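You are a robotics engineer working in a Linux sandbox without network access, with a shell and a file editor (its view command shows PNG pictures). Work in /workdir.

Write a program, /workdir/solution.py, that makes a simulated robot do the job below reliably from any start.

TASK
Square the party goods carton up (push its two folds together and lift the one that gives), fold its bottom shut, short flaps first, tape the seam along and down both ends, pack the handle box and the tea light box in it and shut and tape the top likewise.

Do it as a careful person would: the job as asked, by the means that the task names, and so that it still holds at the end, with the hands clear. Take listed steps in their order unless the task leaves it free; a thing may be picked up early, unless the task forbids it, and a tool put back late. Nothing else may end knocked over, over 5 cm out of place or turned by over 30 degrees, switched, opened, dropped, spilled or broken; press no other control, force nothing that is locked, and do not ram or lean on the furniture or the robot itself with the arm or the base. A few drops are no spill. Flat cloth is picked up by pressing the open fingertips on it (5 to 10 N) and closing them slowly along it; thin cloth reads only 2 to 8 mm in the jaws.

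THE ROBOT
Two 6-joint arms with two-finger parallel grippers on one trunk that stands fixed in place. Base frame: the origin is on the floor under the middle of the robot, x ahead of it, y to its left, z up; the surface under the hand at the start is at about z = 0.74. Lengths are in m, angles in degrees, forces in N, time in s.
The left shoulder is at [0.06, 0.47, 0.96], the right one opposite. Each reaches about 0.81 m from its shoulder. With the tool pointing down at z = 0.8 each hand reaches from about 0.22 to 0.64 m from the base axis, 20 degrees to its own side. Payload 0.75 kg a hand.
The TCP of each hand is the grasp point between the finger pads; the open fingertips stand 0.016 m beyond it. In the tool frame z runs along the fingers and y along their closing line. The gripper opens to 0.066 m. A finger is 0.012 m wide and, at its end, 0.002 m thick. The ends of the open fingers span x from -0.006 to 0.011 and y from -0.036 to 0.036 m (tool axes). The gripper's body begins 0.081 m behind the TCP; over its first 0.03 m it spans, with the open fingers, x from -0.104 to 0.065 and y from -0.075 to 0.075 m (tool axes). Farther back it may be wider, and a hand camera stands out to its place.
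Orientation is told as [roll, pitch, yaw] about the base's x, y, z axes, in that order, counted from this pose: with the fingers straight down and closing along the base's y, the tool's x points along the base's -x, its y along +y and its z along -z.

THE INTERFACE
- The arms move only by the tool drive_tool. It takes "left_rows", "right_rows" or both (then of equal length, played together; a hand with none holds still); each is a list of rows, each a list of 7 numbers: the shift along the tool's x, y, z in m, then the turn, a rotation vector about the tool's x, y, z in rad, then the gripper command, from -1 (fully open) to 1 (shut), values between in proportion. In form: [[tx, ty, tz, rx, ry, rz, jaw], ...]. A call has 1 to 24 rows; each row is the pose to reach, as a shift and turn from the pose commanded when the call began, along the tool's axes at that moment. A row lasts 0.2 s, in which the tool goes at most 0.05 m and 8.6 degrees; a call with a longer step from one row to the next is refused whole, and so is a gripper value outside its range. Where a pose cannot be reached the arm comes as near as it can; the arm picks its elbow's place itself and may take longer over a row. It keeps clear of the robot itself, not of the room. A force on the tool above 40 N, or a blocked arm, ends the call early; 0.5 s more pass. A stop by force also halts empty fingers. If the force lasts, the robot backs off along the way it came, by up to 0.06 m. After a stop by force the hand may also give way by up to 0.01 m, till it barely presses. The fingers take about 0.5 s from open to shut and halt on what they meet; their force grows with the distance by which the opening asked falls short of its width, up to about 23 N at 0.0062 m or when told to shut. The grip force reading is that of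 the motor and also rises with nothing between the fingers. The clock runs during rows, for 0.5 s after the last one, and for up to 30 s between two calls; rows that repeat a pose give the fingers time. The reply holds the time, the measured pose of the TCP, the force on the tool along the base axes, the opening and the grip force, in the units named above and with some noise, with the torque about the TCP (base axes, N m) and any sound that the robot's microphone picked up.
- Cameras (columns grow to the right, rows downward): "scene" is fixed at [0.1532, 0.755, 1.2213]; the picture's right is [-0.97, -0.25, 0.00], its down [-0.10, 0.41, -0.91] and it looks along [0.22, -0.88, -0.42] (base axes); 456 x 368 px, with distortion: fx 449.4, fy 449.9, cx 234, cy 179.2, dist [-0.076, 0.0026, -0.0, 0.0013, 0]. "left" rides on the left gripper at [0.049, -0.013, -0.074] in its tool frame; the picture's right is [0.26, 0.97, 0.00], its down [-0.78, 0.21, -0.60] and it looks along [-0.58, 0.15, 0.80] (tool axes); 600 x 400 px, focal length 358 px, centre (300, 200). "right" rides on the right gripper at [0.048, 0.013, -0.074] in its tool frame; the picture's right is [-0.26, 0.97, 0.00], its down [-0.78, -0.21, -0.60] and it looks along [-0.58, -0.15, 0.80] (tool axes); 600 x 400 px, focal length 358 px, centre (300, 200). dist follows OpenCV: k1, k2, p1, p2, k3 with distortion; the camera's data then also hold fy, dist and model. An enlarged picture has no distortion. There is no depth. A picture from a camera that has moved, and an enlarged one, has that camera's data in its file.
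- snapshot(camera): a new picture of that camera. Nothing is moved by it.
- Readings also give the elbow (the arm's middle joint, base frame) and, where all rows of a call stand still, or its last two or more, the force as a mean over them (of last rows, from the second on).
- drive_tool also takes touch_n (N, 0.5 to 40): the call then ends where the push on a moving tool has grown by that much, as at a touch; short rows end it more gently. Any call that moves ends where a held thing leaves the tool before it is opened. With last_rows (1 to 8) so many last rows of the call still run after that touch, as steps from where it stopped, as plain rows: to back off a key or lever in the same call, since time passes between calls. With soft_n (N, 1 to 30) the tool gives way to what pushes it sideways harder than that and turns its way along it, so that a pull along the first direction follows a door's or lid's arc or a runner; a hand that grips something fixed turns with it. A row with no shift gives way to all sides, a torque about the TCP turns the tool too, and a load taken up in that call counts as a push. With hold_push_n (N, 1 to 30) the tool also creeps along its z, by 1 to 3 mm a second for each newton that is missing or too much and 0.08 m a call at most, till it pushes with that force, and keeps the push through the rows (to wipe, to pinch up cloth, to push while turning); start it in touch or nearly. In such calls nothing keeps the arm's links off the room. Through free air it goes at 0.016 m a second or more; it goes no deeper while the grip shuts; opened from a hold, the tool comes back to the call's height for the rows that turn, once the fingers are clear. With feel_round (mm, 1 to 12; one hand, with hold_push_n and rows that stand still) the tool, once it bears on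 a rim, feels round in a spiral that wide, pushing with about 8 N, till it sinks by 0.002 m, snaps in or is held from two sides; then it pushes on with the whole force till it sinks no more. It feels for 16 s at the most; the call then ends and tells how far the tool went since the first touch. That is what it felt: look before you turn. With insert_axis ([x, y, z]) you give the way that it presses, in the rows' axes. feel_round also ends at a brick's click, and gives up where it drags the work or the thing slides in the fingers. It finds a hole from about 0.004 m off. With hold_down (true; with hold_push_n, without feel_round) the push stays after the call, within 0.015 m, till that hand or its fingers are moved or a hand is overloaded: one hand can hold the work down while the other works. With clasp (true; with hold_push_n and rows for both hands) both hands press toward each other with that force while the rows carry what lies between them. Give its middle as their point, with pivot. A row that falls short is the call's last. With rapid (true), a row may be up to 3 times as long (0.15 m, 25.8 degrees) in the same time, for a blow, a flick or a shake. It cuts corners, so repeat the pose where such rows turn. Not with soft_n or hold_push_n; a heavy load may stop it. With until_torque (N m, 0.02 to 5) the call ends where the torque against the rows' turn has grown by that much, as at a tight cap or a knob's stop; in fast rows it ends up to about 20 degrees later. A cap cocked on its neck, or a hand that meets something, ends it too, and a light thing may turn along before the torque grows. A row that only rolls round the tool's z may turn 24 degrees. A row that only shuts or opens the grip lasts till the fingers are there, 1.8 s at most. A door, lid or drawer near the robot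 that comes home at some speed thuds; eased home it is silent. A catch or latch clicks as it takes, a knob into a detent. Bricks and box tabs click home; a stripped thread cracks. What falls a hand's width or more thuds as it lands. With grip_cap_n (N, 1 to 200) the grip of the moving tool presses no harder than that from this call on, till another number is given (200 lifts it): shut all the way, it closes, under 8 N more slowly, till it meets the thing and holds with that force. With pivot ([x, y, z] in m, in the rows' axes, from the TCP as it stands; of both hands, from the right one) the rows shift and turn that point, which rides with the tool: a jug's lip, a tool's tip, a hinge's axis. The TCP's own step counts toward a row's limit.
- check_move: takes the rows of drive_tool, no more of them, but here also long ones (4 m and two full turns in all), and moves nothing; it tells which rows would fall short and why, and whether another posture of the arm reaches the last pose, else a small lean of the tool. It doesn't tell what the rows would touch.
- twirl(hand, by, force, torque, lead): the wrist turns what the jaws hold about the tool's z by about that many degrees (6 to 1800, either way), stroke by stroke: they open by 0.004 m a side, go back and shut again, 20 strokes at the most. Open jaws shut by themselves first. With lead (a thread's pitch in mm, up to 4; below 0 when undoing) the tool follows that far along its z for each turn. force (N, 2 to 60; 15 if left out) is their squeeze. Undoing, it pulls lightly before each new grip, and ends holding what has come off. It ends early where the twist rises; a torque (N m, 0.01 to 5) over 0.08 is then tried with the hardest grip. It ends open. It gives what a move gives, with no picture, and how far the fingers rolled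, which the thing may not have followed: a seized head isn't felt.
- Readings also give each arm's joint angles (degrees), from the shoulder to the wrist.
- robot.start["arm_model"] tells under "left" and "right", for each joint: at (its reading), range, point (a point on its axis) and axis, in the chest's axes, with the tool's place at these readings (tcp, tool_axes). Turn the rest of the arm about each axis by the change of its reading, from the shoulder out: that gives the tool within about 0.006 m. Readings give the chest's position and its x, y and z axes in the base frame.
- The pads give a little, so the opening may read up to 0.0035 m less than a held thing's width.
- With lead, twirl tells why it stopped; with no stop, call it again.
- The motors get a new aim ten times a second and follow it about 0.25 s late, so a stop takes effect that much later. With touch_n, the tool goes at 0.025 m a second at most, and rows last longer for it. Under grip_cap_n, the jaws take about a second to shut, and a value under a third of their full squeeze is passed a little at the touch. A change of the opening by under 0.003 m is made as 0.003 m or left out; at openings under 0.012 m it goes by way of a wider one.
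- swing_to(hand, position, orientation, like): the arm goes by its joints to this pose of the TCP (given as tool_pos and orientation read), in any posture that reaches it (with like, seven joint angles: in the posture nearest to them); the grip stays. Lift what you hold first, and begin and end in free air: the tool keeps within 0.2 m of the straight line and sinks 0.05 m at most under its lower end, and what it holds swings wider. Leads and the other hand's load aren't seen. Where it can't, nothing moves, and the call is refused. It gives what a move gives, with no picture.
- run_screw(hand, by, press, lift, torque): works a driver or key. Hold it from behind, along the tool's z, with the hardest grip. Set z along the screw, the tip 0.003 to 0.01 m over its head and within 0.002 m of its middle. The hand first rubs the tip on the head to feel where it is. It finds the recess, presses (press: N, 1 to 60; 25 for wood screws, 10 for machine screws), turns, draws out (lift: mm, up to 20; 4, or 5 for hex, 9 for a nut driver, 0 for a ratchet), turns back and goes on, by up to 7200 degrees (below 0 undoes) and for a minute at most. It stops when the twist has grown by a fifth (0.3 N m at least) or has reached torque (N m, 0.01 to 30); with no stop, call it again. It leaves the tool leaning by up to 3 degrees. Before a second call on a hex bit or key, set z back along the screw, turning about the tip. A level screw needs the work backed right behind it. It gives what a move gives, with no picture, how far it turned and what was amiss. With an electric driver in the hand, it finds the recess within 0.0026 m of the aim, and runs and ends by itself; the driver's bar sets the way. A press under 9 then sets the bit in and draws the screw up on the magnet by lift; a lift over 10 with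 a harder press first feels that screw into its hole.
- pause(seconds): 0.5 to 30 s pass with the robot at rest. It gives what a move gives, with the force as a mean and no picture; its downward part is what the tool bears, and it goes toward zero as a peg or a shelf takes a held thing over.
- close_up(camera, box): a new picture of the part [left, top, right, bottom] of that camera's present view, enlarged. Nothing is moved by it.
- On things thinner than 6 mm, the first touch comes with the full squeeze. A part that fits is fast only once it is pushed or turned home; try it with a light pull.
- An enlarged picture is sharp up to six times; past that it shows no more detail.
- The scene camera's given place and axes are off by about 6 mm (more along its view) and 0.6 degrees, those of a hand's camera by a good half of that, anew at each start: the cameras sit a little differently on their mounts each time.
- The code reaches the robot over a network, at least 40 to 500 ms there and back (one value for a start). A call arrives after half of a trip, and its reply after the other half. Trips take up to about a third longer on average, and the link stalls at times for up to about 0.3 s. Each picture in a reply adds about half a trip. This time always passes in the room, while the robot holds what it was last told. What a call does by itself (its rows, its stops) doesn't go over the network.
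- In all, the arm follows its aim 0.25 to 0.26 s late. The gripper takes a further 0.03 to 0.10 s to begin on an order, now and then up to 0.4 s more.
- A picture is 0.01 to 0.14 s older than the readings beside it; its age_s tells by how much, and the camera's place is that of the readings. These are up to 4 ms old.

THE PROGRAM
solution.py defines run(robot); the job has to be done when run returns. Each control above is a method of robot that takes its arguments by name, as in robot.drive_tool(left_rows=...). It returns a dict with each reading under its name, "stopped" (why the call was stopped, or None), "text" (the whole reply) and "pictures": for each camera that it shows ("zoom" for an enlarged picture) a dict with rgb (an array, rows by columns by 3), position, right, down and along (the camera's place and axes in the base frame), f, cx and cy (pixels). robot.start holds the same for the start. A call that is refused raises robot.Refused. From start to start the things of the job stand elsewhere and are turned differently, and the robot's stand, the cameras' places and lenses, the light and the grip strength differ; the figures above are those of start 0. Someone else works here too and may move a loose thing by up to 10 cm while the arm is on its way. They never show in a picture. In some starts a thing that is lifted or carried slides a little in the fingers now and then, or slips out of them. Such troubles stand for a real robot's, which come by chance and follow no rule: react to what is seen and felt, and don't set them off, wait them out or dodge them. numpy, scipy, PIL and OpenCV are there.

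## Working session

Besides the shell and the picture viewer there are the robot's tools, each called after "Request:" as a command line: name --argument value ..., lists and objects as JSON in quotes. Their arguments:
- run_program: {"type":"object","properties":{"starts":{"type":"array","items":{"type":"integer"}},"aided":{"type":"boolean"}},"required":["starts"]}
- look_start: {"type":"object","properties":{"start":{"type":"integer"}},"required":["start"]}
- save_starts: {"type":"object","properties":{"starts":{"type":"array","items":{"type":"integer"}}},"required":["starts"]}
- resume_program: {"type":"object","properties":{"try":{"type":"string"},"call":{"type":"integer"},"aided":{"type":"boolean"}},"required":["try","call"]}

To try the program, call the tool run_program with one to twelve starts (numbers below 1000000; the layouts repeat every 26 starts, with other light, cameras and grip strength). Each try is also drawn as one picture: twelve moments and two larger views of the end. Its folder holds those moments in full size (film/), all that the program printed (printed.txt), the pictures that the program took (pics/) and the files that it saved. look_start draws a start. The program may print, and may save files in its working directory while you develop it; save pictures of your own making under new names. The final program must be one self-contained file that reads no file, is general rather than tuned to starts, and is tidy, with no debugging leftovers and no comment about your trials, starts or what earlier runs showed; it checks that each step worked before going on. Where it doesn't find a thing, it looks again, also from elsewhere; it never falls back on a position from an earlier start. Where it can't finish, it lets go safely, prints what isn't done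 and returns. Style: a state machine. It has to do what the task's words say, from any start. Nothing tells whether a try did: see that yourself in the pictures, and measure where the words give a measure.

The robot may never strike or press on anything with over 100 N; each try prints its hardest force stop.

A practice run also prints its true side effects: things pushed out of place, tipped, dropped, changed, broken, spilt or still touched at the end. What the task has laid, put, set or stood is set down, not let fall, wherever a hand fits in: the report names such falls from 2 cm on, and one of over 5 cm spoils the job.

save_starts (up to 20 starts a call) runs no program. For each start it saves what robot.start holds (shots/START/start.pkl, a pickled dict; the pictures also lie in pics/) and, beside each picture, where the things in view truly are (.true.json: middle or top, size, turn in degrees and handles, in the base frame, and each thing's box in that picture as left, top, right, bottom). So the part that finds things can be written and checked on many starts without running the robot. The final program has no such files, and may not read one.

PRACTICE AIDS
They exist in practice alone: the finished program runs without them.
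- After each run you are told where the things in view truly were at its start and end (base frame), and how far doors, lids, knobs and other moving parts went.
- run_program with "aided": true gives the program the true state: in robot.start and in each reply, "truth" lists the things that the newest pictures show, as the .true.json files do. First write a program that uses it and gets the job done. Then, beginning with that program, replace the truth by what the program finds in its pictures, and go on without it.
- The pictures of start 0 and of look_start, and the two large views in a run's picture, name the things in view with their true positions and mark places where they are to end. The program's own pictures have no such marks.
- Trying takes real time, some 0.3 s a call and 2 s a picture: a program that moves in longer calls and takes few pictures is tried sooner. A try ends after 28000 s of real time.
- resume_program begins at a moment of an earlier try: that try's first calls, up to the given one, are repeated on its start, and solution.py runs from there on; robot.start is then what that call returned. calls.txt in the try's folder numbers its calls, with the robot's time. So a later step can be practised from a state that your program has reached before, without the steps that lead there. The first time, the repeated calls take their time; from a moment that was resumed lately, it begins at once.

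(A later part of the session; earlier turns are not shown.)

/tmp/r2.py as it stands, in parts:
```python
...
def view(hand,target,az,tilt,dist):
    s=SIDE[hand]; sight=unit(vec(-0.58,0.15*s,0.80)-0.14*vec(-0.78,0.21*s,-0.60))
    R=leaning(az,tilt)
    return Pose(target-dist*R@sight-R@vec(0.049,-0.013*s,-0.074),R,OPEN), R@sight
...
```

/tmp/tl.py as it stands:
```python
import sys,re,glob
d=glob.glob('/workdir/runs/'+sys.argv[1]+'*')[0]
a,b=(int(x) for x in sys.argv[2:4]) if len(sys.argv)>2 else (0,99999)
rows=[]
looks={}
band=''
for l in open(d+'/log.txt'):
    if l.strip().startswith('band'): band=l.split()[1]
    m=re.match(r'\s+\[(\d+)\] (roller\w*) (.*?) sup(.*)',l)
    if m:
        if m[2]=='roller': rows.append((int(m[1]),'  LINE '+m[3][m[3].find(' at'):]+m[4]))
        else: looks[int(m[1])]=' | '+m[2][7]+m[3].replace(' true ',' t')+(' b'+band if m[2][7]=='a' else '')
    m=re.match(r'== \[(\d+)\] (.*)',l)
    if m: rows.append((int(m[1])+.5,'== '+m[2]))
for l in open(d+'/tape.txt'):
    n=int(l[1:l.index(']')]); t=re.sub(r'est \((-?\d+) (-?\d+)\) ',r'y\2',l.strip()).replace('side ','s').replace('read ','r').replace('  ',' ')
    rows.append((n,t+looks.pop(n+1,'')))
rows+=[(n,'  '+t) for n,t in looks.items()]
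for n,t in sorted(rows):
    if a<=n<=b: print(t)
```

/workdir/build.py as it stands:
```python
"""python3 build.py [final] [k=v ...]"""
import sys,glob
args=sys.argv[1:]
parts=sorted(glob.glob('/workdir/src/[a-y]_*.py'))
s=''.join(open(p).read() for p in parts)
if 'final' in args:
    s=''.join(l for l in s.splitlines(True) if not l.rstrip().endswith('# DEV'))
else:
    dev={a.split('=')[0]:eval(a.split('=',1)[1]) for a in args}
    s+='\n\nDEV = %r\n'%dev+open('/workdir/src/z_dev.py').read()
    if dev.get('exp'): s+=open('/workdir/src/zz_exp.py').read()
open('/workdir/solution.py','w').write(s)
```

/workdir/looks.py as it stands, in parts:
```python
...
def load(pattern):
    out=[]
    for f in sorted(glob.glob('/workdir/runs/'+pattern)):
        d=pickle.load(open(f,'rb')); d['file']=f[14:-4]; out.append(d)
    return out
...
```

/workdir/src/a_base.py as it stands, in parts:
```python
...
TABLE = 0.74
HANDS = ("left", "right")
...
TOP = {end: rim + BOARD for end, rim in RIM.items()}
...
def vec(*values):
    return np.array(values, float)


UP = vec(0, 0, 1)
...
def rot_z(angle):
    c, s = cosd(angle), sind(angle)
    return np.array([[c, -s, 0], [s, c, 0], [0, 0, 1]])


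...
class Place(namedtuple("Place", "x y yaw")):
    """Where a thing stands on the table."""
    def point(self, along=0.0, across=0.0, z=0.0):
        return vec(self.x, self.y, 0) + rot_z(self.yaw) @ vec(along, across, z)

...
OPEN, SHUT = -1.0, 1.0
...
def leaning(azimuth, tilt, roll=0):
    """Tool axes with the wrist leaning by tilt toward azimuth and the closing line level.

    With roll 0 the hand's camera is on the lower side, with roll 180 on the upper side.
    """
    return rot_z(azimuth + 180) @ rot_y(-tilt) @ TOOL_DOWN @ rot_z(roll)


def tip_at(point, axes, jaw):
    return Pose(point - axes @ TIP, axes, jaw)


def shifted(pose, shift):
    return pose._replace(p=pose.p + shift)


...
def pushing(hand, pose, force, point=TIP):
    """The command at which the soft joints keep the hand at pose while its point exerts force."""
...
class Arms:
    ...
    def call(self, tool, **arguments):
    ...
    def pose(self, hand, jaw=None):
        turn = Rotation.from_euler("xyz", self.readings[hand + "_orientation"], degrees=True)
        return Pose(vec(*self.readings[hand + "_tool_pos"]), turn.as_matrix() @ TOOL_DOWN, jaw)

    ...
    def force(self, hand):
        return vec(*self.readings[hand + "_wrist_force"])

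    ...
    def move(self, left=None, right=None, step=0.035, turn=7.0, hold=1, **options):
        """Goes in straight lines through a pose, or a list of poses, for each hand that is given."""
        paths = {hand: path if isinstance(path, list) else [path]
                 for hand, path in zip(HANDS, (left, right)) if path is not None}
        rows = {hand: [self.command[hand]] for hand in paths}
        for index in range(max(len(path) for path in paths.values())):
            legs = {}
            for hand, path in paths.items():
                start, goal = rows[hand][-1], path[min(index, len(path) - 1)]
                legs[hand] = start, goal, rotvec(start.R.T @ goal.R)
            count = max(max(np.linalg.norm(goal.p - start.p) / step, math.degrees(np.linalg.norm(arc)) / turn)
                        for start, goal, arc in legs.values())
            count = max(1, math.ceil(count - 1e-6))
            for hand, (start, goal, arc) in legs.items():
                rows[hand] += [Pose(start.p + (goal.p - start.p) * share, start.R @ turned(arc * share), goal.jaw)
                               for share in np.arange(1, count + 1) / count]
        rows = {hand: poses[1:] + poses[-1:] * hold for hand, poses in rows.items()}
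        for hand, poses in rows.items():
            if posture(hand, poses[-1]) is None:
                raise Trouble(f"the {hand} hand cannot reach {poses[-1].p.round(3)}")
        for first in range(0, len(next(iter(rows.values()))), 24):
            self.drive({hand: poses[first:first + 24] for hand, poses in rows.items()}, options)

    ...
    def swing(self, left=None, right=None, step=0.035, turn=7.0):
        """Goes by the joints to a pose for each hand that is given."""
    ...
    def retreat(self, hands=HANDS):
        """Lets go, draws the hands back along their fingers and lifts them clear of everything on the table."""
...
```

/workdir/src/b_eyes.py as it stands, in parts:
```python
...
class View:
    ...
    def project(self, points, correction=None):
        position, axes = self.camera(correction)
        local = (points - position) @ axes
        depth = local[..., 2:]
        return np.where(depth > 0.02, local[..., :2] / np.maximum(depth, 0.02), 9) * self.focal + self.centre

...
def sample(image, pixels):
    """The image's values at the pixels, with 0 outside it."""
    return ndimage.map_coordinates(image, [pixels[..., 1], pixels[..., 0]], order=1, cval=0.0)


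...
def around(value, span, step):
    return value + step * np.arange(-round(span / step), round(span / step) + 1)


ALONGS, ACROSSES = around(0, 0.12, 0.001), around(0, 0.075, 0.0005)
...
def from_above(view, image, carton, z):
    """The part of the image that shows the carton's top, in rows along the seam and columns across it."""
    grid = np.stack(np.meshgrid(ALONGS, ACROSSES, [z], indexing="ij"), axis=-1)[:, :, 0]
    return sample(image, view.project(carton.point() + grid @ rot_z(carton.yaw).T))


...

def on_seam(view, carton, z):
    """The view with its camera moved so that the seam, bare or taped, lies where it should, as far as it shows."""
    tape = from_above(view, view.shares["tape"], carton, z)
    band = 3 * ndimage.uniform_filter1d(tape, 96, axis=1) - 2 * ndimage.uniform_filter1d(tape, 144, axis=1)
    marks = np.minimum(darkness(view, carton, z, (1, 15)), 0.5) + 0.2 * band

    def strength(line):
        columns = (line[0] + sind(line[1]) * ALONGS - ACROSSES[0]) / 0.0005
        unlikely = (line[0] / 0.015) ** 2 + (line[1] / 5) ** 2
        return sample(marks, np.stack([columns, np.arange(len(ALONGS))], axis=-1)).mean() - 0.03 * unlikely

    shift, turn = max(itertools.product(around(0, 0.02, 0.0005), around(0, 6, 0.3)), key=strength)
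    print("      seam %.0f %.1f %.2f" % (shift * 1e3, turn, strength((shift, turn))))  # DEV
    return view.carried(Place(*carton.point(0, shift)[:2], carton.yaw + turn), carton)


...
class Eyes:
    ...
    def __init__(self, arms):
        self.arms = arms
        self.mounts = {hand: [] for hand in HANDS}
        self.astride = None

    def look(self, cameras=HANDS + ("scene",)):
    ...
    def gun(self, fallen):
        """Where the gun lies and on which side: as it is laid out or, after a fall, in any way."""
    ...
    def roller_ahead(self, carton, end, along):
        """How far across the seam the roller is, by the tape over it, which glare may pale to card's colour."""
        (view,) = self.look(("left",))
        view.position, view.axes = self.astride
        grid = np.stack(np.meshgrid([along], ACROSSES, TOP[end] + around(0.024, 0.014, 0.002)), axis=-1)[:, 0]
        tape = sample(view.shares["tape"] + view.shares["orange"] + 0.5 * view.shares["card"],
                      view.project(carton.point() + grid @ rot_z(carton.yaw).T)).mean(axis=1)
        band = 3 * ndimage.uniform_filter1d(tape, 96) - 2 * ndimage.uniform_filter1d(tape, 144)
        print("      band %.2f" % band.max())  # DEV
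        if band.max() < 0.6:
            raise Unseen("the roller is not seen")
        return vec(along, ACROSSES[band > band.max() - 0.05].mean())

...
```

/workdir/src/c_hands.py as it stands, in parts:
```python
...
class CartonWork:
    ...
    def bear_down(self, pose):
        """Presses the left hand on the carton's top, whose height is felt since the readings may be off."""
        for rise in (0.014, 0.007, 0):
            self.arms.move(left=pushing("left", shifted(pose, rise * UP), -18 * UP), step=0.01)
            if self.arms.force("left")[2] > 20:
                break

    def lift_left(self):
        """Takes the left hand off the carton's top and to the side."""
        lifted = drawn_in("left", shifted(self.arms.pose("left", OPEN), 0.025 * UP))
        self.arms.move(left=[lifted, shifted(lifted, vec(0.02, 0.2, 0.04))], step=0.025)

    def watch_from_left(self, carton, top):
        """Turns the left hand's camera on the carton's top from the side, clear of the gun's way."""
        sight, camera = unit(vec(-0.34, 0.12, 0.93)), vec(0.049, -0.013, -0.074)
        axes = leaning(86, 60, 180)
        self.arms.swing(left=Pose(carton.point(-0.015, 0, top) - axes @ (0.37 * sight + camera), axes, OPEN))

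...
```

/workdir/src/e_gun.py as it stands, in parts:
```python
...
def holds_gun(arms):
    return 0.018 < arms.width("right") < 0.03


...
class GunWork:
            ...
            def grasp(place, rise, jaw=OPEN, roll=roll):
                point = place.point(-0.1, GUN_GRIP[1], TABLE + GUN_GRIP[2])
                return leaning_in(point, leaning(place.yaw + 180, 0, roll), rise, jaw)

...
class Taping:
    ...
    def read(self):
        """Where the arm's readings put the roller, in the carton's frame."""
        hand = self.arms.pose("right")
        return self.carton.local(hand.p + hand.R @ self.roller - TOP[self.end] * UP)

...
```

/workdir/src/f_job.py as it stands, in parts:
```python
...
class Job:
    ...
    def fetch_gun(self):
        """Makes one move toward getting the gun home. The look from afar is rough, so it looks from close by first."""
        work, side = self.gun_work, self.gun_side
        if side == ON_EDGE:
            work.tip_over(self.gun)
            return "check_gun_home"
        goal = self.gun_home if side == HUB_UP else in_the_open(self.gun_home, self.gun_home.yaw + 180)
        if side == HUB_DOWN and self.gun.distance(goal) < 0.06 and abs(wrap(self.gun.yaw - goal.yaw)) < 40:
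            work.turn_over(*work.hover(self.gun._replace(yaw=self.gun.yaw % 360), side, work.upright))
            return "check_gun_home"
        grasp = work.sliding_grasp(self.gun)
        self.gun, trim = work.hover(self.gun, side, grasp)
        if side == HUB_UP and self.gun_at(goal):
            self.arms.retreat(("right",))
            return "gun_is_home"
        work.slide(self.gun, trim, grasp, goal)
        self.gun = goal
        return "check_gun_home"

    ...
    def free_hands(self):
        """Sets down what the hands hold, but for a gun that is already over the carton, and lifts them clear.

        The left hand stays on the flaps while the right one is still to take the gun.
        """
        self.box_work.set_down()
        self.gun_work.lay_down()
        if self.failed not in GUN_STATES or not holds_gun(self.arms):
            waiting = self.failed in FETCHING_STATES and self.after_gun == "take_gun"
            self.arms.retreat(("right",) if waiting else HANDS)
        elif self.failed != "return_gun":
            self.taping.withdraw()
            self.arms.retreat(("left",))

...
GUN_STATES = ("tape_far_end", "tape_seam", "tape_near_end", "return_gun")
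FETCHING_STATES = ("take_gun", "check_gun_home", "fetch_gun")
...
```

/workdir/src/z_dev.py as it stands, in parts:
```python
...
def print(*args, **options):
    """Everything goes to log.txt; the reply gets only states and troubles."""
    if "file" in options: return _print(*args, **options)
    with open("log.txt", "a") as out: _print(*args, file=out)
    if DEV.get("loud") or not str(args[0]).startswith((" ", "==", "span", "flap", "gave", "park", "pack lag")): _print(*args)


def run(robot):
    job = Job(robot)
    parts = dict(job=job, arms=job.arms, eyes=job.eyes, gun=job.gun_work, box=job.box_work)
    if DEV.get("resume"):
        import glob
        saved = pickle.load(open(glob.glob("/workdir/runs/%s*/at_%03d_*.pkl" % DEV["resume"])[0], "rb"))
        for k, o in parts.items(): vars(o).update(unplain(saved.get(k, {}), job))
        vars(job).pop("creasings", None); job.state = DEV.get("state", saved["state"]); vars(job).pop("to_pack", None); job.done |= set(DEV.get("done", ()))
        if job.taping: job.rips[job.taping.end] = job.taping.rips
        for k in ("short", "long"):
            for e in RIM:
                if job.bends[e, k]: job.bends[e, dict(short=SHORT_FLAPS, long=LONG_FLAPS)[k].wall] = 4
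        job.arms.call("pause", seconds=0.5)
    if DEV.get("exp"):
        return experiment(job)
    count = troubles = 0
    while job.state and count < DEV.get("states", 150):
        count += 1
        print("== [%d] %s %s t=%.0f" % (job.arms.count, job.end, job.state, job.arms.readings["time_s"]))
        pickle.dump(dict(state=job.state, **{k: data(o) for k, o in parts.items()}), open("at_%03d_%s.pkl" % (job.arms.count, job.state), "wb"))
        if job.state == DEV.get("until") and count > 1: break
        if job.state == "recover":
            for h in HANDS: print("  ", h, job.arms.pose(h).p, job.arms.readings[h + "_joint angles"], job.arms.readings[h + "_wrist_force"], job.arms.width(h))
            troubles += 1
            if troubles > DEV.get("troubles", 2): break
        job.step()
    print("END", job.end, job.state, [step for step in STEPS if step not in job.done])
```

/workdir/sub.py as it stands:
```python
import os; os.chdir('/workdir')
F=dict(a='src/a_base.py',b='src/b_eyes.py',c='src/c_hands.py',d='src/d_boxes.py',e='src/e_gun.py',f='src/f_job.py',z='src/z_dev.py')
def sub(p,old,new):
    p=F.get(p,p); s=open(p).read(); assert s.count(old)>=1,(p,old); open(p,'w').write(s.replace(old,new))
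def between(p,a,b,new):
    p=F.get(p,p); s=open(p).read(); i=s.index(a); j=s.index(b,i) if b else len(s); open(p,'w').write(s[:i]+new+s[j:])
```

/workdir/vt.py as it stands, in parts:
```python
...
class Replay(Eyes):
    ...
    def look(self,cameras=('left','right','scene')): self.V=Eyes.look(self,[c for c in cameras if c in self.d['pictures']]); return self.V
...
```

View /workdir/view/a.png

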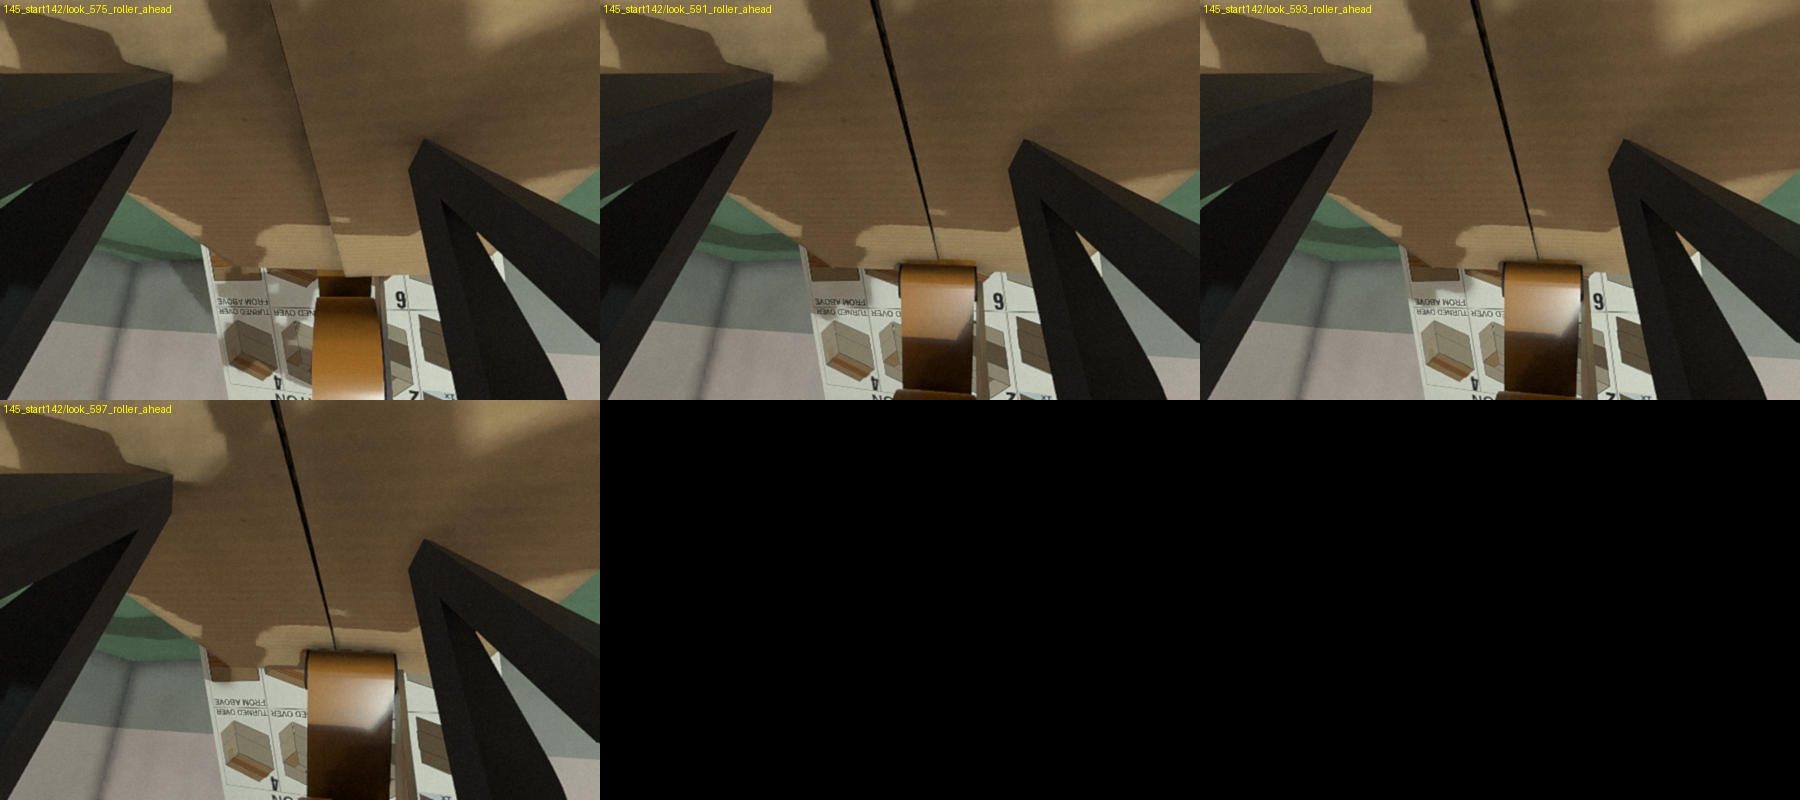

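```bash
cd /workdir && cat > /tmp/ra.py <<'EOF'
import sys; sys.path.insert(0,'/workdir')
exec(open('/workdir/vt.py').read())
import glob
from multiprocessing import Pool
def one(f):
    d=load(f)[0]; r=Replay(d); (view,)=r.look(('left',)); view.position,view.axes=d['astride']
    carton,end,along=Place(*d['args'][0][2]),d['args'][1],d['args'][2]; out=[]
    for z,span in ((0.024,0.014),(0.009,0.005),(0.055,0.012),(0.036,0.03)):
        grid = np.stack(np.meshgrid([along], ACROSSES, TOP[end] + around(z, span, 0.002)), axis=-1)[:, 0]
        tape = sample(view.shares["tape"] + view.shares["orange"] + 0.5 * view.shares["card"], view.project(carton.point() + grid @ rot_z(carton.yaw).T)).mean(axis=1)
        band = 3 * ndimage.uniform_filter1d(tape, 96) - 2 * ndimage.uniform_filter1d(tape, 144)
        out+=[band.max(),ACROSSES[band > band.max() - 0.05].mean()*1e3]
    return d['file'],along,out
fs=[f[len('/workdir/runs/'):] for a in sys.argv[1:] for f in sorted(glob.glob('/workdir/runs/'+a+'/look_*_roller_ahead.pkl'))]
with Pool(2) as P: R=P.map(one,fs)
A=np.array([[r[1]]+r[2] for r in R]); top=A[:,0]>-0.13
for nm,m in (('wall',~top),('top',top)):
  for k in (1,3,5,7):
    ok=m&(A[:,1]>0.9)&(A[:,k]>0.6); e=A[ok,k+1]-A[ok,2]
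    print(nm,k,'n',m.sum(),'under 0.6:',(A[m,k]<0.6).sum(),'diff',np.percentile(e,[0,5,50,95,100]).round(1))
for r in R:
    if r[2][0]<0.75: print(r[0][:24],round(r[1],3),np.array(r[2]).round(2))
EOF
python3 /tmp/ra.py '145_start*' '136_start*'
```

```text
wall 1 n 354 under 0.6: 0 diff [0. 0. 0. 0. 0.]
wall 3 n 354 under 0.6: 2 diff [-6.8 -4.8 -0.5  3.1  6. ]
wall 5 n 354 under 0.6: 0 diff [-5.  -3.   0.8  4.8  9. ]
wall 7 n 354 under 0.6: 0 diff [-2.8 -1.5  0.2  2.5  4. ]
top 1 n 212 under 0.6: 9 diff [0. 0. 0. 0. 0.]
top 3 n 212 under 0.6: 0 diff [-16.4  -0.9   0.8   2.4  11. ]
top 5 n 212 under 0.6: 0 diff [-8.  -6.4 -3.  -0.5  1.3]
top 7 n 212 under 0.6: 0 diff [-4.8 -2.8 -1.   0.   0.8]
145_start135/look_591_ro -0.078 [ 0.63 -2.75  1.39 -3.    1.16 -5.    0.86 -3.75]
145_start135/look_690_ro -0.076 [ 0.61 -2.25  1.4  -3.75  1.06 -1.25  0.81 -1.75]
145_start140/look_591_ro -0.107 [ 0.75  1.75  1.24  1.75  1.26 -7.    0.95 -2.75]
145_start140/look_593_ro -0.103 [ 0.75  7.    1.28  6.25  1.27 -0.75  0.97  1.5 ]
145_start140/look_595_ro -0.07 [  0.67   0.75   1.33  -2.75   1.33 -11.25   0.94  -7.75]
145_start140/look_600_ro -0.064 [ 0.7   1.75  1.24 -2.25  1.31 -9.75  0.94 -7.25]
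145_start140/look_602_ro -0.057 [  0.68   1.25   1.29  -3.25   1.35 -10.25   0.95  -7.75]
145_start142/look_591_ro -0.102 [ 0.62  7.75  1.07  2.75  1.17 -4.25  0.86 -1.25]
145_start142/look_593_ro -0.086 [ 0.49  8.5   1.24 -3.25  1.07 -7.75  0.75 -5.  ]
145_start142/look_595_ro -0.069 [  0.49   8.25   1.26  -6.75   1.16 -11.5    0.76  -9.25]
145_start142/look_597_ro -0.058 [  0.52   5.75   1.24  -9.     1.19 -13.25   0.78 -11.25]
145_start142/look_693_ro -0.092 [ 0.65  5.    1.03  0.25  1.24 -1.5   0.94  0.  ]
145_start142/look_695_ro -0.077 [ 0.56  3.5   1.1  -4.75  1.21 -4.75  0.86 -3.75]
145_start142/look_697_ro -0.06 [ 0.59  0.5   1.18 -8.5   1.25 -9.    0.87 -8.  ]
145_start142/look_699_ro -0.06 [ 0.59  0.5   1.18 -8.25  1.25 -8.75  0.88 -8.  ]
145_start142/look_792_ro -0.1 [ 0.69  6.5   1.13  5.5   1.2  -3.    0.89  0.25]
145_start142/look_794_ro -0.09 [ 0.56  7.5   1.21  3.    1.12 -4.5   0.79 -1.5 ]
145_start142/look_796_ro -0.069 [ 0.52  3.75  1.14 -3.5   1.19 -9.    0.8  -7.25]
145_start142/look_798_ro -0.058 [  0.53   2.5    1.16  -5.5    1.21 -10.     0.82  -8.25]
145_start142/look_895_ro -0.076 [ 0.61  1.5   0.84 -9.22  1.23 -5.    0.87 -3.5 ]
145_start142/look_897_ro -0.056 [ 0.6   0.    0.94 -6.75  1.26 -5.25  0.9  -4.75]
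145_start142/look_899_ro -0.056 [ 0.6  -0.25  0.94 -6.75  1.27 -5.25  0.91 -4.5 ]
136_start117/look_560_ro -0.072 [ 0.74  3.5   1.    5.75  1.32 -5.    0.97 -2.5 ]
136_start117/look_565_ro -0.059 [ 0.7   3.5   0.97  3.    1.32 -7.5   0.93 -4.5 ]
136_start117/look_567_ro -0.057 [ 0.69  3.25  1.    2.25  1.34 -8.    0.94 -5.  ]
```

```bash
cd /workdir && cat >> /tmp/ra.py <<'EOF'
print('choose best')
for nm,m in (('wall',~top),('top',top)):
    pick=m&(A[:,3]>A[:,1]); e=A[:,4]-A[:,2]
    print(nm,pick.sum(),np.percentile(e[pick&(A[:,1]>0.9)],[0,5,50,95,100]).round(1))
for r,a in zip(R,A):
    if a[3]>a[1]>0.75 and abs(a[4]-a[2])>3.5: print(r[0][:24],a.round(2))
EOF
python3 /tmp/ra.py '145_start*' '136_start*' | sed -n '/choose/,$p'
```

```text
choose best
wall 95 [-6.8 -2.3  1.   3.1  6. ]
top 159 [-3.5 -0.7  0.8  2.1  4. ]
145_start142/look_579_ro [-0.14  1.4  -0.    1.43  6.    1.52 -0.75  1.44 -0.25]
145_start142/look_581_ro [-0.14  1.4   4.5   1.45  8.25  1.48  0.    1.39  2.5 ]
145_start142/look_780_ro [-0.14  1.42 -1.75  1.46  2.5   1.53 -4.75  1.45 -3.25]
136_start117/look_555_ro [-0.09  0.79  2.25  1.09  6.25  1.33 -3.75  1.01 -1.25]
136_start118/look_262_ro [ -0.14   1.43  -5.25   1.45 -10.     1.55  -4.     1.48  -4.75]
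136_start118/look_264_ro [-0.14  1.41 -5.75  1.46 -9.75  1.55 -4.5   1.47 -5.25]
136_start125/look_277_ro [-0.09  1.38 21.    1.45 25.    1.37 13.5   1.32 18.  ]
136_start127/look_599_ro [-0.14  1.46 10.75  1.49  4.    1.4  13.5   1.41 11.25]
```

```bash
cd /workdir && cat > /tmp/e5.py <<'EOF'
from sub import *
between('b','''        """How far across the seam the roller is, by the tape over it''','''        print("      band''','''        """How far across the seam the roller is, by the tape over it or, where glare pales that, on it."""
        (view,) = self.look(("left",))
        view.position, view.axes = self.astride
        colour = view.shares["tape"] + view.shares["orange"] + 0.5 * view.shares["card"]

        def band_at(height, span):
            grid = np.stack(np.meshgrid([along], ACROSSES, TOP[end] + around(height, span, 0.002)), axis=-1)[:, 0]
            return tape_band(sample(colour, view.project(carton.point() + grid @ rot_z(carton.yaw).T)).mean(axis=1))

        band = max(band_at(0.024, 0.014), band_at(0.009, 0.005) - 0.15, key=np.max)
''')
sub('b','''    tape = from_above(view, view.shares["tape"], carton, z)
    band = 3 * ndimage.uniform_filter1d(tape, 96, axis=1) - 2 * ndimage.uniform_filter1d(tape, 144, axis=1)
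''','''    band = tape_band(from_above(view, view.shares["tape"], carton, z))
''')
sub('b','''def on_seam(view, carton, z):''','''def tape_band(shares):
    """How well a band of the tape's width shows at each place across the seam."""
    return 3 * ndimage.uniform_filter1d(shares, 96) - 2 * ndimage.uniform_filter1d(shares, 144)


def on_seam(view, carton, z):''')
EOF
python3 /tmp/e5.py; python3 /tmp/tl.py 145_start135 560 600; python3 /tmp/tl.py 145_start130 300 345
```

```text
== top tape_far_end t=991
  LINE  at (-153 17 886) hand (102 46 210) 0.31 0.38 0.41 0.87
  LINE  at (-166 4 891) hand (105 42 212) 0.44 0.45 0.47 0.83
[567] (-166 25 11) s-7 r(-162 -1 25) y-1 T0.01 w22.3
[568] (-156 -54 3) s-7 r(-155 -2 -49) y-2 T-0.32 w22.3 | a(-155 -7) b1.49
[570] (-102 -54 -5) s-13 r(-118 2 -52) y-2 T0.67 w22.1 | a(-136 -8) b1.51
[572] (-98 -38 -3) s-7 r(-112 7 -49) y-3 T0.38 w22.4 | a(-136 -7) b1.49
[574] (-91 -38 -3) s-2 r(-105 13 -49) y-0 T0.26 w22.8 | a(-136 -4) b1.50
[576] (-83 -38 -3) s1 r(-104 18 -47) y1 T0.56 w22.9 rip | a(-136 -0) b1.48
[578] (-79 -22 0) s2 r(-104 20 -31) y2 T0.64 w23.0 rip | a(-136 0) b1.45
[580] (-75 -9 3) s1 r(-104 22 -17) y3 T0.73 w23.0 rip | a(-136 3) b1.38
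[582] (-72 1 6) s-1 r(-99 16 -3) y-3 T0.83 w23.0 rip
[583] (-72 8 8) s-1 r(-75 0 6) y-19 T0.15 w21.8 rip
[584] (-72 15 9) s-1 r(-72 2 8) y-17 T-0.15 w21.8
[585] (-99 20 12) s-0 r(-94 4 9) y-15 T-0.44 w21.8 | a(-94 0) b1.21
[587] (-99 22 17) s-0 r(-97 4 8) y0 T-0.41 w21.8
[588] (-99 20 17) s-0 r(-97 4 8) y-1 T-0.40 w21.8
[589] (-83 4 17) s-0 r(-92 3 7) y-1 T0.14 w21.8
[590] (-69 -12 18) s-0 r(-78 -2 0) y-6 T0.34 w22.3 | a(-78 -3) b0.63
[592] (-52 -16 18) s1 r(-68 4 -4) y3 T0.61 w22.9 | a(-68 -3) b0.78
[594] (-41 -18 19) s3 r(-60 4 -5) y-3 T0.90 w22.9 | a(-60 -3) b0.89
== top recover t=1027
   | o(-77 4)
[301] (-24 -17 23) s7 r(-39 10 -2) y6 T0.76 w22.4 | o(-65 4)
[303] (-7 -20 28) s5 r(-21 6 -3) y1 T0.80 w22.4 rip | o(-48 -0)
[305] (10 -23 33) s5 r(-2 5 -5) y-1 T0.81 w22.8 rip | o(-23 -3)
[307] (27 -26 37) s7 r(14 7 -5) y-1 T0.99 w22.8 rip | o(-4 -2)
[309] (44 -27 42) s8 r(32 7 -6) y-2 T0.95 w22.8 rip | o(18 -2)
[311] (61 -27 46) s9 r(49 9 -6) y-0 T1.09 w22.8 rip | o(38 0)
[319] (78 -25 51) s9 r(65 11 -6) y2 T0.97 w22.8 rip
[320] (95 -25 56) s8 r(83 11 -7) y2 T1.06 w22.8 rip
[321] (112 -24 57) s7 r(101 9 -7) y0 T0.97 w22.8 rip
== bottom tape_near_end t=550
[322] (120 -23 57) s7 r(109 9 -7) y-0 T0.97 w22.8 rip
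[323] (128 -23 57) s7 r(118 8 -7) y-1 T0.96 w22.8
[324] (136 -23 57) s7 r(137 12 -20) y3 T-0.28 w22.4
[325] (136 -20 57) s7 r(136 12 -20) y3 T-0.51 w22.4
[326] (122 -20 57) s12 r(122 17 -23) y8 T-0.36 w22.4
[327] (115 -20 57) s12 r(116 17 -25) y8 T-0.44 w22.4
[328] (108 -20 57) s12 r(111 18 -25) y9 T-0.48 w22.4
[329] (101 -20 57) s12 r(104 18 -26) y9 T-0.57 w22.4
[330] (94 -20 57) s12 r(98 19 -27) y10 T-0.57 w22.4
[331] (87 -20 57) s12 r(90 19 -25) y9 T-0.53 w22.4
[332] (80 -20 57) s12 r(84 19 -26) y10 T-0.55 w22.4
[333] (73 -20 57) s12 r(77 19 -26) y10 T-0.57 w22.4
[334] (66 -20 57) s12 r(70 19 -27) y10 T-0.55 w22.4
[335] (59 -20 57) s12 r(63 19 -26) y10 T-0.56 w22.4
[336] (52 -20 57) s12 r(56 19 -26) y9 T-0.54 w22.4
[337] (45 -20 57) s12 r(49 19 -25) y10 T-0.55 w22.4
[338] (38 -20 57) s12 r(41 19 -27) y10 T-0.50 w22.4
== bottom recover t=569
== bottom return_gun t=589
```

```bash
cd /workdir && sed -n '/== \[338\]/,/== \[404\]/p' runs/145_start130/log.txt | cut -c1-170; grep -E "^\[(31[2-9]|32[0-2])\] " runs/145_start130/trace.txt | cut -c1-150; python3 /tmp/tl.py 145_start130 476 505
```

```text
== [338] bottom recover t=569
   left [ 0.3924 -0.0651  0.9607] [50.7, 51.9, 0.0, 31.1, 24.5, 80.6, 122.4] [6.1, -6.5, 1.4] 0.066
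   right [ 0.138  -0.087   1.0523] [105.6, 7.9, 0.0, 104.0, -63.2, 89.2, 32.3] [-3.5, 9.2, -5.0] 0.0224
== [344] bottom return_gun t=589
== [353] bottom check_gun_home t=617
   [356] gun (368 -644 20.5) sup 0.73
   [359] gun_below (392 -632 18.5) sup 0.93 0.93
   [362] gun_below (393 -631 18.2) sup 0.94 0.94
== [368] bottom check_tape t=646
   [372] standing (436 -166 168.2) skew -0 short [86. 87.] long [90. 88.] |  sup 0.83 0.82
rips {'far': 3, 'top': 12, 'near': 0}
== [372] bottom turn_for_taping t=648
   [376] standing (439 -162 168.7) skew -0 short [86. 87.] long [90. 89.] |  sup 0.65 0.65 0.78 0.79
span -0.0021
span -0.0018
== [385] bottom turn_for_taping t=674
   [389] standing (354 -129 168.9) skew -1 short [87. 87.] long [88. 92.] |  sup 0.75 0.73 0.86 0.92
== [389] bottom fold_long_flaps t=678
   [403] standing (350 -130 169.6) skew -1 short [73. 87.] long [87. 90.] |  sup 0.96 0.86
      seam -0 0.3 0.04
   [404] seam_closed True sup 0.64 0.63 0.55
== [404] bottom take_gun t=708
[313] steady:1303 l (425 47 1047) d(2 -6 37) F(-6 6 -3) w66   
[314] steady:1304 l (381 -89 1019) d(-3 -8 43) F(-10 12 -5) w66   
[315] steady:1305 l (386 -82 1003) d(-1 -8 27) F(10 -12 3) w66   
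[316] bear_down:1281 l (391 -76 970) d(3 -12 44) F(-4 5 0) w66   
[317] bear_down:1281 l (391 -75 950) d(3 -11 30) F(12 -13 3) w66   
[318] bear_down:1281 l (391 -75 948) d(4 -12 35) F(11 -13 5) w66   
[319] roll_till:1779 r (137 -79 1075) d(5 -2 -1) F(3 -7 1) w23   rip 
[320] roll_till:1779 r (110 -71 1060) d(4 -2 -2) F(3 -7 2) w23   rip 
[321] roll_till:1779 r (92 -65 1057) d(4 -2 -2) F(4 -7 2) w23   rip 
[322] off_near_edge:1805 r (84 -62 1057) d(4 -1 -2) F(5 -8 0) w23   rip 
[481] (61 -20 46) s5 r(50 5 -5) y-1 T1.04 w22.8 rip
[482] (78 -20 51) s6 r(66 8 -6) y2 T1.23 w22.8 rip
[483] (95 -21 56) s5 r(82 8 -6) y2 T1.18 w22.8 rip
[484] (112 -21 57) s4 r(98 7 -6) y2 T1.35 w22.8 rip
== bottom tape_near_end t=838
[485] (120 -21 57) s3 r(106 5 -6) y-1 T1.37 w22.8
[486] (128 -21 57) s3 r(116 4 -6) y-1 T1.20 w22.8
[487] (136 -21 57) s3 r(133 7 -23) y2 T-0.39 w22.4
[488] (136 -20 57) s3 r(133 7 -23) y2 T-0.40 w22.8
[489] (122 -20 57) s9 r(122 13 -27) y7 T-0.37 w22.8
[490] (115 -20 57) s9 r(116 14 -28) y8 T-0.42 w22.8
[491] (108 -20 57) s9 r(109 14 -29) y8 T-0.50 w22.8
[492] (101 -20 57) s9 r(109 12 -32) y7 T-0.83 w22.8
[493] (94 -20 57) s9 r(108 10 -33) y4 T-1.05 w22.8 snap, rip
[494] (87 -20 57) s9 r(107 9 -35) y4 T-1.41 w22.8
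[495] (87 -34 57) s9 r(106 7 -44) y2 T-1.25 w22.8
[496] (87 -16 57) s9 r(103 12 -35) y6 T-1.58 w22.8
[497] (87 -4 57) s9 r(103 11 -23) y5 T-1.56 w22.8
[498] (87 8 57) s9 r(103 12 -12) y6 T-1.58 w22.8 rip
[499] (87 20 57) s9 r(104 11 -0) y5 T-1.59 w22.8
[500] (87 32 57) s9 r(104 10 12) y5 T-1.59 w22.8 rip
[501] (138 32 57) s9 r(136 13 29) y7 T-0.45 w22.8
[502] (190 70 46) s9 r(187 11 69) y6 T-0.35 w22.8 snap
== bottom return_gun t=868
```

```bash
cd /workdir && grep -A3 "recover t=" runs/145_start130/log.txt | cut -c1-150 | head -8;  grep -A3 "recover t=" runs/145_start133/log.txt | cut -c1-150 | head -12; grep -nE " l \(" runs/145_start130/trace.txt | awk -F'[][]' '$2>208 && $2<314' | cut -c1-120; grep -nE " l \(" runs/145_start133/trace.txt | awk -F'[][]' '$2>213 && $2<420' | cut -c1-120
```

```text
== [237] bottom recover t=410
   left [ 0.2925 -0.1057  0.966 ] [73.6, 39.3, 0.0, 54.0, -19.9, 62.6, 39.1] [0.3, -1.2, 3.8] 0.066
   right [ 0.3198 -0.661   0.8929] [-42.3, -0.5, 0.0, 125.3, 12.5, 50.7, 120.6] [-0.2, 1.1, -0.9] 0.0007
== [243] bottom take_gun t=424
--
== [338] bottom recover t=569
   left [ 0.3924 -0.0651  0.9607] [50.7, 51.9, 0.0, 31.1, 24.5, 80.6, 122.4] [6.1, -6.5, 1.4] 0.066
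   right [ 0.138  -0.087   1.0523] [105.6, 7.9, 0.0, 104.0, -63.2, 89.2, 32.3] [-3.5, 9.2, -5.0] 0.0224
== [239] bottom recover t=445
   left [ 0.2858 -0.1104  0.9699] [74.4, 40.4, 0.0, 51.0, -20.0, 65.0, 41.5] [-2.0, 3.8, 4.0] 0.066
   right [ 0.5106 -0.718   0.9083] [-33.5, 32.9, 0.0, 71.8, 12.7, 72.9, 111.1] [3.4, -2.1, 1.3] 0.0055
== [246] bottom take_gun t=462
--
== [261] bottom recover t=487
   left [ 0.286  -0.1116  0.9767] [74.5, 40.0, 0.0, 50.7, -20.3, 65.0, 41.7] [-0.9, 3.2, 1.6] 0.066
   right [ 0.5288 -0.8078  0.8316] [-35.6, 55.9, 0.0, 43.3, -0.3, 80.9, 95.0] [-5.7, 4.9, -2.0] 0.066
== [268] bottom take_gun t=503
--
== [284] bottom recover t=527
   left [ 0.2865 -0.1118  0.9812] [74.6, 39.7, 0.0, 50.5, -20.5, 65.0, 41.9] [0.1, -0.2, 2.7] 0.066
160:[209] hold_seam:1271 l (313 -59 1038) d(0 -2 -11) F(6 -16 4) w66   
161:[210] hold_seam:1272 l (310 -67 1015) d(0 0 6) F(1 -2 3) w66   
162:[211] hold_seam:1274 l (300 -103 964) d(0 3 7) F(-4 12 2) w66   
163:[212] bear_down:1281 l (299 -104 950) d(3 -3 23) F(-3 8 12) w66   
164:[213] bear_down:1281 l (299 -106 950) d(2 -6 30) F(0 -3 18) w66   
165:[214] bear_down:1281 l (297 -109 950) d(1 -9 37) F(0 -7 23) w66   
226:[298] lift_left:1288 l (318 86 1045) d(2 -4 24) F(3 -7 2) w66   rip 
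227:[299] watch_from_left:1294 l (420 38 1184) d(-6 3 38) F(-8 6 -5) w66   
234:[313] steady:1303 l (425 47 1047) d(2 -6 37) F(-6 6 -3) w66   
166:[214] hold_seam:1272 l (300 -73 1010) d(-0 1 0) F(2 -7 4) w66   
167:[215] hold_seam:1274 l (292 -108 963) d(2 4 5) F(-4 13 3) w66   
168:[216] bear_down:1281 l (291 -110 953) d(4 -2 27) F(-0 2 17) w66   
169:[217] bear_down:1281 l (292 -111 953) d(5 -4 33) F(1 -2 23) w66   
306:[397] retreat:366 l (271 -107 1038) d(1 -2 31) F(1 -3 -4) w66   
307:[398] retreat:367 l (295 313 1196) d(-5 15 13) F(6 -3 5) w66   
318:[412] retreat:367 l (301 298 1180) d(0 0 -4) F(-1 -0 -1) w66 r (304 -298 1175) d(4 -0 -9) F(1 0 -3) w66   
320:[418] retreat:367 l (301 298 1180) d(0 0 -4) F(-0 0 -1) w66 r (303 -297 1175) d(3 0 -9) F(1 1 -4) w66   
```

```bash
cd /workdir && cat runs/1[34]*/trace.txt | grep -o "stopped in row.*\|out of reach.*" | sed 's/[0-9]\+/N/g' | sort | uniq -c | sort -rn | head -20; grep -h "!!" runs/1[0-4]*/log.txt | grep -i "out of reach" | sed 's/[0-9]\+/N/g' | cut -c1-230 | sort | uniq -c | head; sed -n '/^class BoxWork/,$p' src/d_boxes.py
```

```text
     17 stopped in row N (right hand): the force on the tool passed its limit at N N (the readings are from after the stop); the commanded pose is now the measured one  
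     11 stopped in row N (right hand): the held thing left the tool; the commanded pose is now the measured one  
      7 stopped in row N (right hand): the held thing left the tool; the commanded pose is now the measured one  thud 
      7 stopped in row N (left hand): the held thing left the tool; the commanded pose is now the measured one  
      6 stopped in row N (left hand): the force on the tool passed its limit at N N (the readings are from after the stop); the commanded pose is now the measured one  
      2 stopped in row N (right hand): the held thing left the tool; the commanded pose is now the measured one  thud, thud 
      1 stopped in row N (right hand): the arm was blocked; the commanded pose is now the measured one  
      1 stopped in row N (right hand): the arm was blocked (hand on something outside); the commanded pose is now the measured one  
      1 stopped in row N (left hand): the arm was blocked (hand on something outside); the commanded pose is now the measured one  
      1    !! ("right hand out of reach, approached as far as the arm can: row N (row N: the arm would meet the robot's body",) [('place_blank', N), ('drag', N), ('drive', N)]
      1    !! ('left hand out of reach, approached as far as the arm can: row N (row N: joint N at its end (N is at the shoulder)',) [('fold_short_flaps', N), ('crease_short_flaps', N), ('drive', N)]
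      1    !! ('left hand out of reach, approached as far as the arm can: row N (row N: the arm is stretched',) [('fold_long_flaps', N), ('shut_long_flaps', N), ('break_creases', N), ('drive', N)]
      1    !! ('left hand out of reach, approached as far as the arm can: row N (row N: the arm is stretched',) [('fold_long_flaps', N), ('shut_long_flaps', N), ('drive', N)]
      8    !! ('left hand out of reach, approached as far as the arm can: row N (row N: the arm is stretched',) [('recover', N), ('free_hands', N), ('set_down', N), ('drive', N)]
     12    !! ('the tea light box has moved out of reach',) [('make_room', N), ('park', N), ('pick', N)]
class BoxWork:
    """The moves that the left hand makes with the boxes."""

    def __init__(self, arms, eyes):
        self.arms, self.eyes = arms, eyes
        self.name = self.taken_from = self.height = None
        self.landings = 0

    def pick(self, name, place, grasp):
        """Takes a box, looking again on the way down, and notes the height that the hand reads at the grip."""
        arms = self.arms
        arms.swing(left=grasp_pose(name, place, grasp, 0.12))
        for rise in (0.12, 0.04):
            for _ in range(3):
                arms.move(left=grasp_pose(name, place, grasp, rise))
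                trim = arms.settle(left=grasp_pose(name, place, grasp, rise))["left"]
                before, place = place, reachable(name, self.eyes.box_below(name, place), grasp)
                if before.distance(place) < 0.015:
                    break
        place = Place(*place.point(0, (0, 0.005, -0.005)[self.landings % 3])[:2], place.yaw)
        over, goal = (grasp_pose(name, place, grasp, rise) for rise in (0.03, 0))
        arms.move(left=shifted(over, trim), step=0.012)
        trim = np.minimum(arms.settle(left=over)["left"], (1, 1, 0.012))
        arms.move(left=shifted(goal, trim), step=0.012)
        for _ in range(2):
            high = arms.pose("left").p[2] - goal.p[2]
            if high > 0.007 and arms.force("left")[2] < 9:
                arms.move(left=shifted(arms.command["left"], -min(high, 0.01) * UP), step=0.008)
        if arms.pose("left").p[2] > goal.p[2] + 0.012:
            self.landings += 1
            raise Trouble(f"a finger has landed on the {name}")
        arms.grip("left", SHUT, hold=5, grip_cap_n=14)
        self.name, self.taken_from, self.height, self.landings = name, (place, grasp), arms.pose("left").p[2], 0
        arms.move(left=shifted(grasp_pose(name, place, grasp, 0.1, SHUT), trim), step=0.02)
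        self.check_grip()

    def holds(self):
        return self.name is not None and 0.03 < self.arms.width("left") < BOX_SIZES[self.name][1] + 0.006

    def check_grip(self):
        if not self.holds():
            raise Dropped(f"the {self.name} is not in the hand")

    def release(self, jaw=OPEN):
        self.arms.grip("left", jaw)
        self.name = None

    def put(self, place, grasp):
        """Sets the held box down on the table."""
        arms, name = self.arms, self.name
        arms.swing(left=grasp_pose(name, place, grasp, 0.1, SHUT), step=0.025, turn=6)
        arms.move(left=grasp_pose(name, place, grasp, 0.025, SHUT), step=0.02)
        self.check_grip()
        arms.move(left=shifted(arms.command["left"], (self.height - 0.005 - arms.pose("left").p[2]) * UP), step=0.008)
        self.release()
        arms.move(left=grasp_pose(name, place, grasp, 0.12), step=0.025)

    def set_down(self):
        """Puts a box that is still in the hand back where it was taken."""
        if self.name:
            self.arms.grip("left", SHUT, hold=5)
        if self.holds():
            place, grasp = self.taken_from
            hand = self.arms.pose("left", SHUT)
            if hand.p[1] < place.y - 0.05:
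                hand = drawn_in("left", shifted(hand, max(0, BRIM + 0.06 - hand.p[2]) * UP))
                self.arms.move(left=[hand, shifted(hand, vec(0, place.y - hand.p[1], 0))], step=0.02)
            self.put(place, grasp)
        self.name = None

    def pack(self, carton, lean):
        """Lowers the held box into the carton and sets it down with the hand at lean, which takes it to one side.

        The gripper's body is nearly as wide as the carton, so its ends pass the flaps' edges one after the other.
        """
        arms, width = self.arms, BOX_SIZES[self.name][1]
        floor = self.height + 2 * BOARD + width / 2 * abs(sind(lean))

        def at(z, lean=PACKING_LEAN, across=0.0, jaw=SHUT):
            for more in range(10):
                axes = rot_z(carton.yaw + 180) @ rot_x(lean) @ rot_y(-PACKING_PITCH - more) @ TOOL_DOWN
                pose = Pose(vec(*(carton.point(0.018, across) + 0.09 * axes[:, 2])[:2], z), axes, jaw)
                if stretch("left", pose) < 0.59:
                    break
            return pose

        def lower(*path):
            arms.move(left=[shifted(pose, trim) for pose in path], step=0.012)
            lag = arms.pose("left").p[2] - path[-1].p[2]
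            if lag > 0.025:
                raise Trouble("the hand does not get into the carton")
            trim[2] -= np.clip(lag, -0.008, 0.008)

        def rise(jaw):
            arms.move(left=[shifted(at(BRIM - 0.11, side, jaw=jaw), trim) for side in (lean, PACKING_LEAN)]
                      + [at(BRIM + 0.06, jaw=SHUT if self.name else OPEN)], step=0.02)

        over = at(BRIM + 0.06, across=0.018)
        arms.swing(left=shifted(over, 0.29 * heading(carton.yaw)), step=0.025, turn=6)
        arms.move(left=over, step=0.025)
        trim = arms.settle(left=over)["left"]
        self.check_grip()
        lower(at(BRIM, across=0.018), at(BRIM - 0.025, across=-0.018))
        lower(at(BRIM - 0.068, across=-0.018))
        lower(at(BRIM - 0.072, across=0.018), at(BRIM - 0.118, across=0.018))
        lower(at(BRIM - 0.12), at(BRIM - 0.12, lean), at(floor + 0.025, lean))
        if self.touch_down(floor) > 0.018:
            rise(SHUT)
            raise Trouble(f"the {self.name} does not come down on the carton's floor")
        ajar = jaw_for(min(width + 0.012, 0.066))
        self.release(ajar)
        rise(ajar)

    def touch_down(self, floor):
        """Lowers the hand to floor, stepping aside from what holds it up; returns how far it stays above."""
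        arms = self.arms
        for attempt in range(4):
            if attempt:
                aside = 0.008 * unit((arms.force("left") - free) * (1, 1, 0) + 1e-6)
                arms.move(left=[above, drawn_in("left", shifted(above, aside))], step=0.01)
            above, free = arms.command["left"], arms.force("left")
            arms.move(left=shifted(above, (floor - 0.008 - arms.pose("left").p[2]) * UP), step=0.008)
            high = arms.pose("left").p[2] - floor
            print("pack", self.name, high, arms.force("left") - free)  # DEV
            if high < 0.01:
                break
        return high

    def look_into(self, carton):
        sight, camera = unit(vec(-0.47, 0.12, 0.88)), vec(0.049, -0.013, -0.074)
        axes = leaning(carton.yaw, 32, 180)
        self.arms.swing(left=Pose(carton.point(z=TABLE) - axes @ (0.4 * sight + camera), axes, OPEN))
```

```bash
cd /workdir && cat > /tmp/e6.py <<'EOF'
from sub import *
sub('a','''        for hand, poses in rows.items():
            self.command[hand] = self.pose(hand, poses[-1].jaw) if stop else poses[-1]
        if stop:
''','''        self.command.update({hand: poses[-1] for hand, poses in rows.items()})
        if stop:
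            for hand in HANDS if reply["stopped"] else rows:
                self.command[hand] = self.pose(hand, self.command[hand].jaw)
''')
sub('c','''        self.arms = arms

    def drag(''','''        self.arms = arms
        self.pressing = None

    def drag(''')
sub('c','''            self.arms.move(left=pushing("left", shifted(pose, rise * UP), -18 * UP), step=0.01)
            if self.arms.force("left")[2] > 20:
                break
''','''            self.pressing = pushing("left", shifted(pose, rise * UP), -18 * UP)
            self.press()
            if self.arms.force("left")[2] > 20:
                break

    def press(self):
        self.arms.move(left=self.pressing, step=0.01)
''')
sub('f','''        The left hand stays on the flaps while the right one is still to take the gun.
''','''        While the right hand is still to take the gun, the left one stays on the flaps and renews its press.
''')
sub('f','''        if self.failed not in GUN_STATES or not holds_gun(self.arms):
            waiting = self.failed in FETCHING_STATES and self.after_gun == "take_gun"
            self.arms.retreat(("right",) if waiting else HANDS)
''','''        if self.failed in FETCHING_STATES and self.after_gun == "take_gun":
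            self.work.press()
            self.arms.retreat(("right",))
        elif self.failed not in GUN_STATES or not holds_gun(self.arms):
            self.arms.retreat()
''')
sub('f','''            self.arms.retreat(("right",))
            return "gun_is_home"''','''            self.arms.move(right=grasp(self.gun, 0.16))
            return "gun_is_home"''')
sub('z','parts = dict(job=job, arms=job.arms,','parts = dict(job=job, work=job.work, arms=job.arms,')
EOF
python3 /tmp/e6.py; cp src/zz_exp.py /tmp/zz_exp_drops.py; cat > src/zz_exp.py <<'EOF'
def experiment(job):
    arms = job.arms
    job.work.pressing = arms.command["left"]
    def tell(what):
        arms.call("pause", seconds=1); print("X", what, arms.force("left"), (arms.pose("left").p - arms.command["left"].p).round(4), (arms.pose("right").p - arms.command["right"].p).round(4))
    tell("start")
    arms.retreat(("right",)); tell("after swing_to")
    arms.swing(right=tip_at(vec(0.40, -0.45, TABLE + 0.05), leaning(-90, 5), SHUT))
    try: arms.move(right=shifted(arms.command["right"], -0.15 * UP), step=0.01)
    except Trouble as t: print("X", t)
    tell("after stop")
    job.work.press(); tell("pressed")
    arms.retreat(("right",)); tell("after swing_to")
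    job.work.lift_left(); job.work.watch_from_left(job.carton, TOP["bottom"]); tell("lifted")
EOF
python3 build.py "resume=('145_start132',229)" exp=1; ls runs/145_start140/at_*take_gun*; python3 build.py "resume=('145_start140',204)" exp=1
```

```text
runs/145_start140/at_204_take_gun.pkl
runs/145_start140/at_542_take_gun.pkl
```

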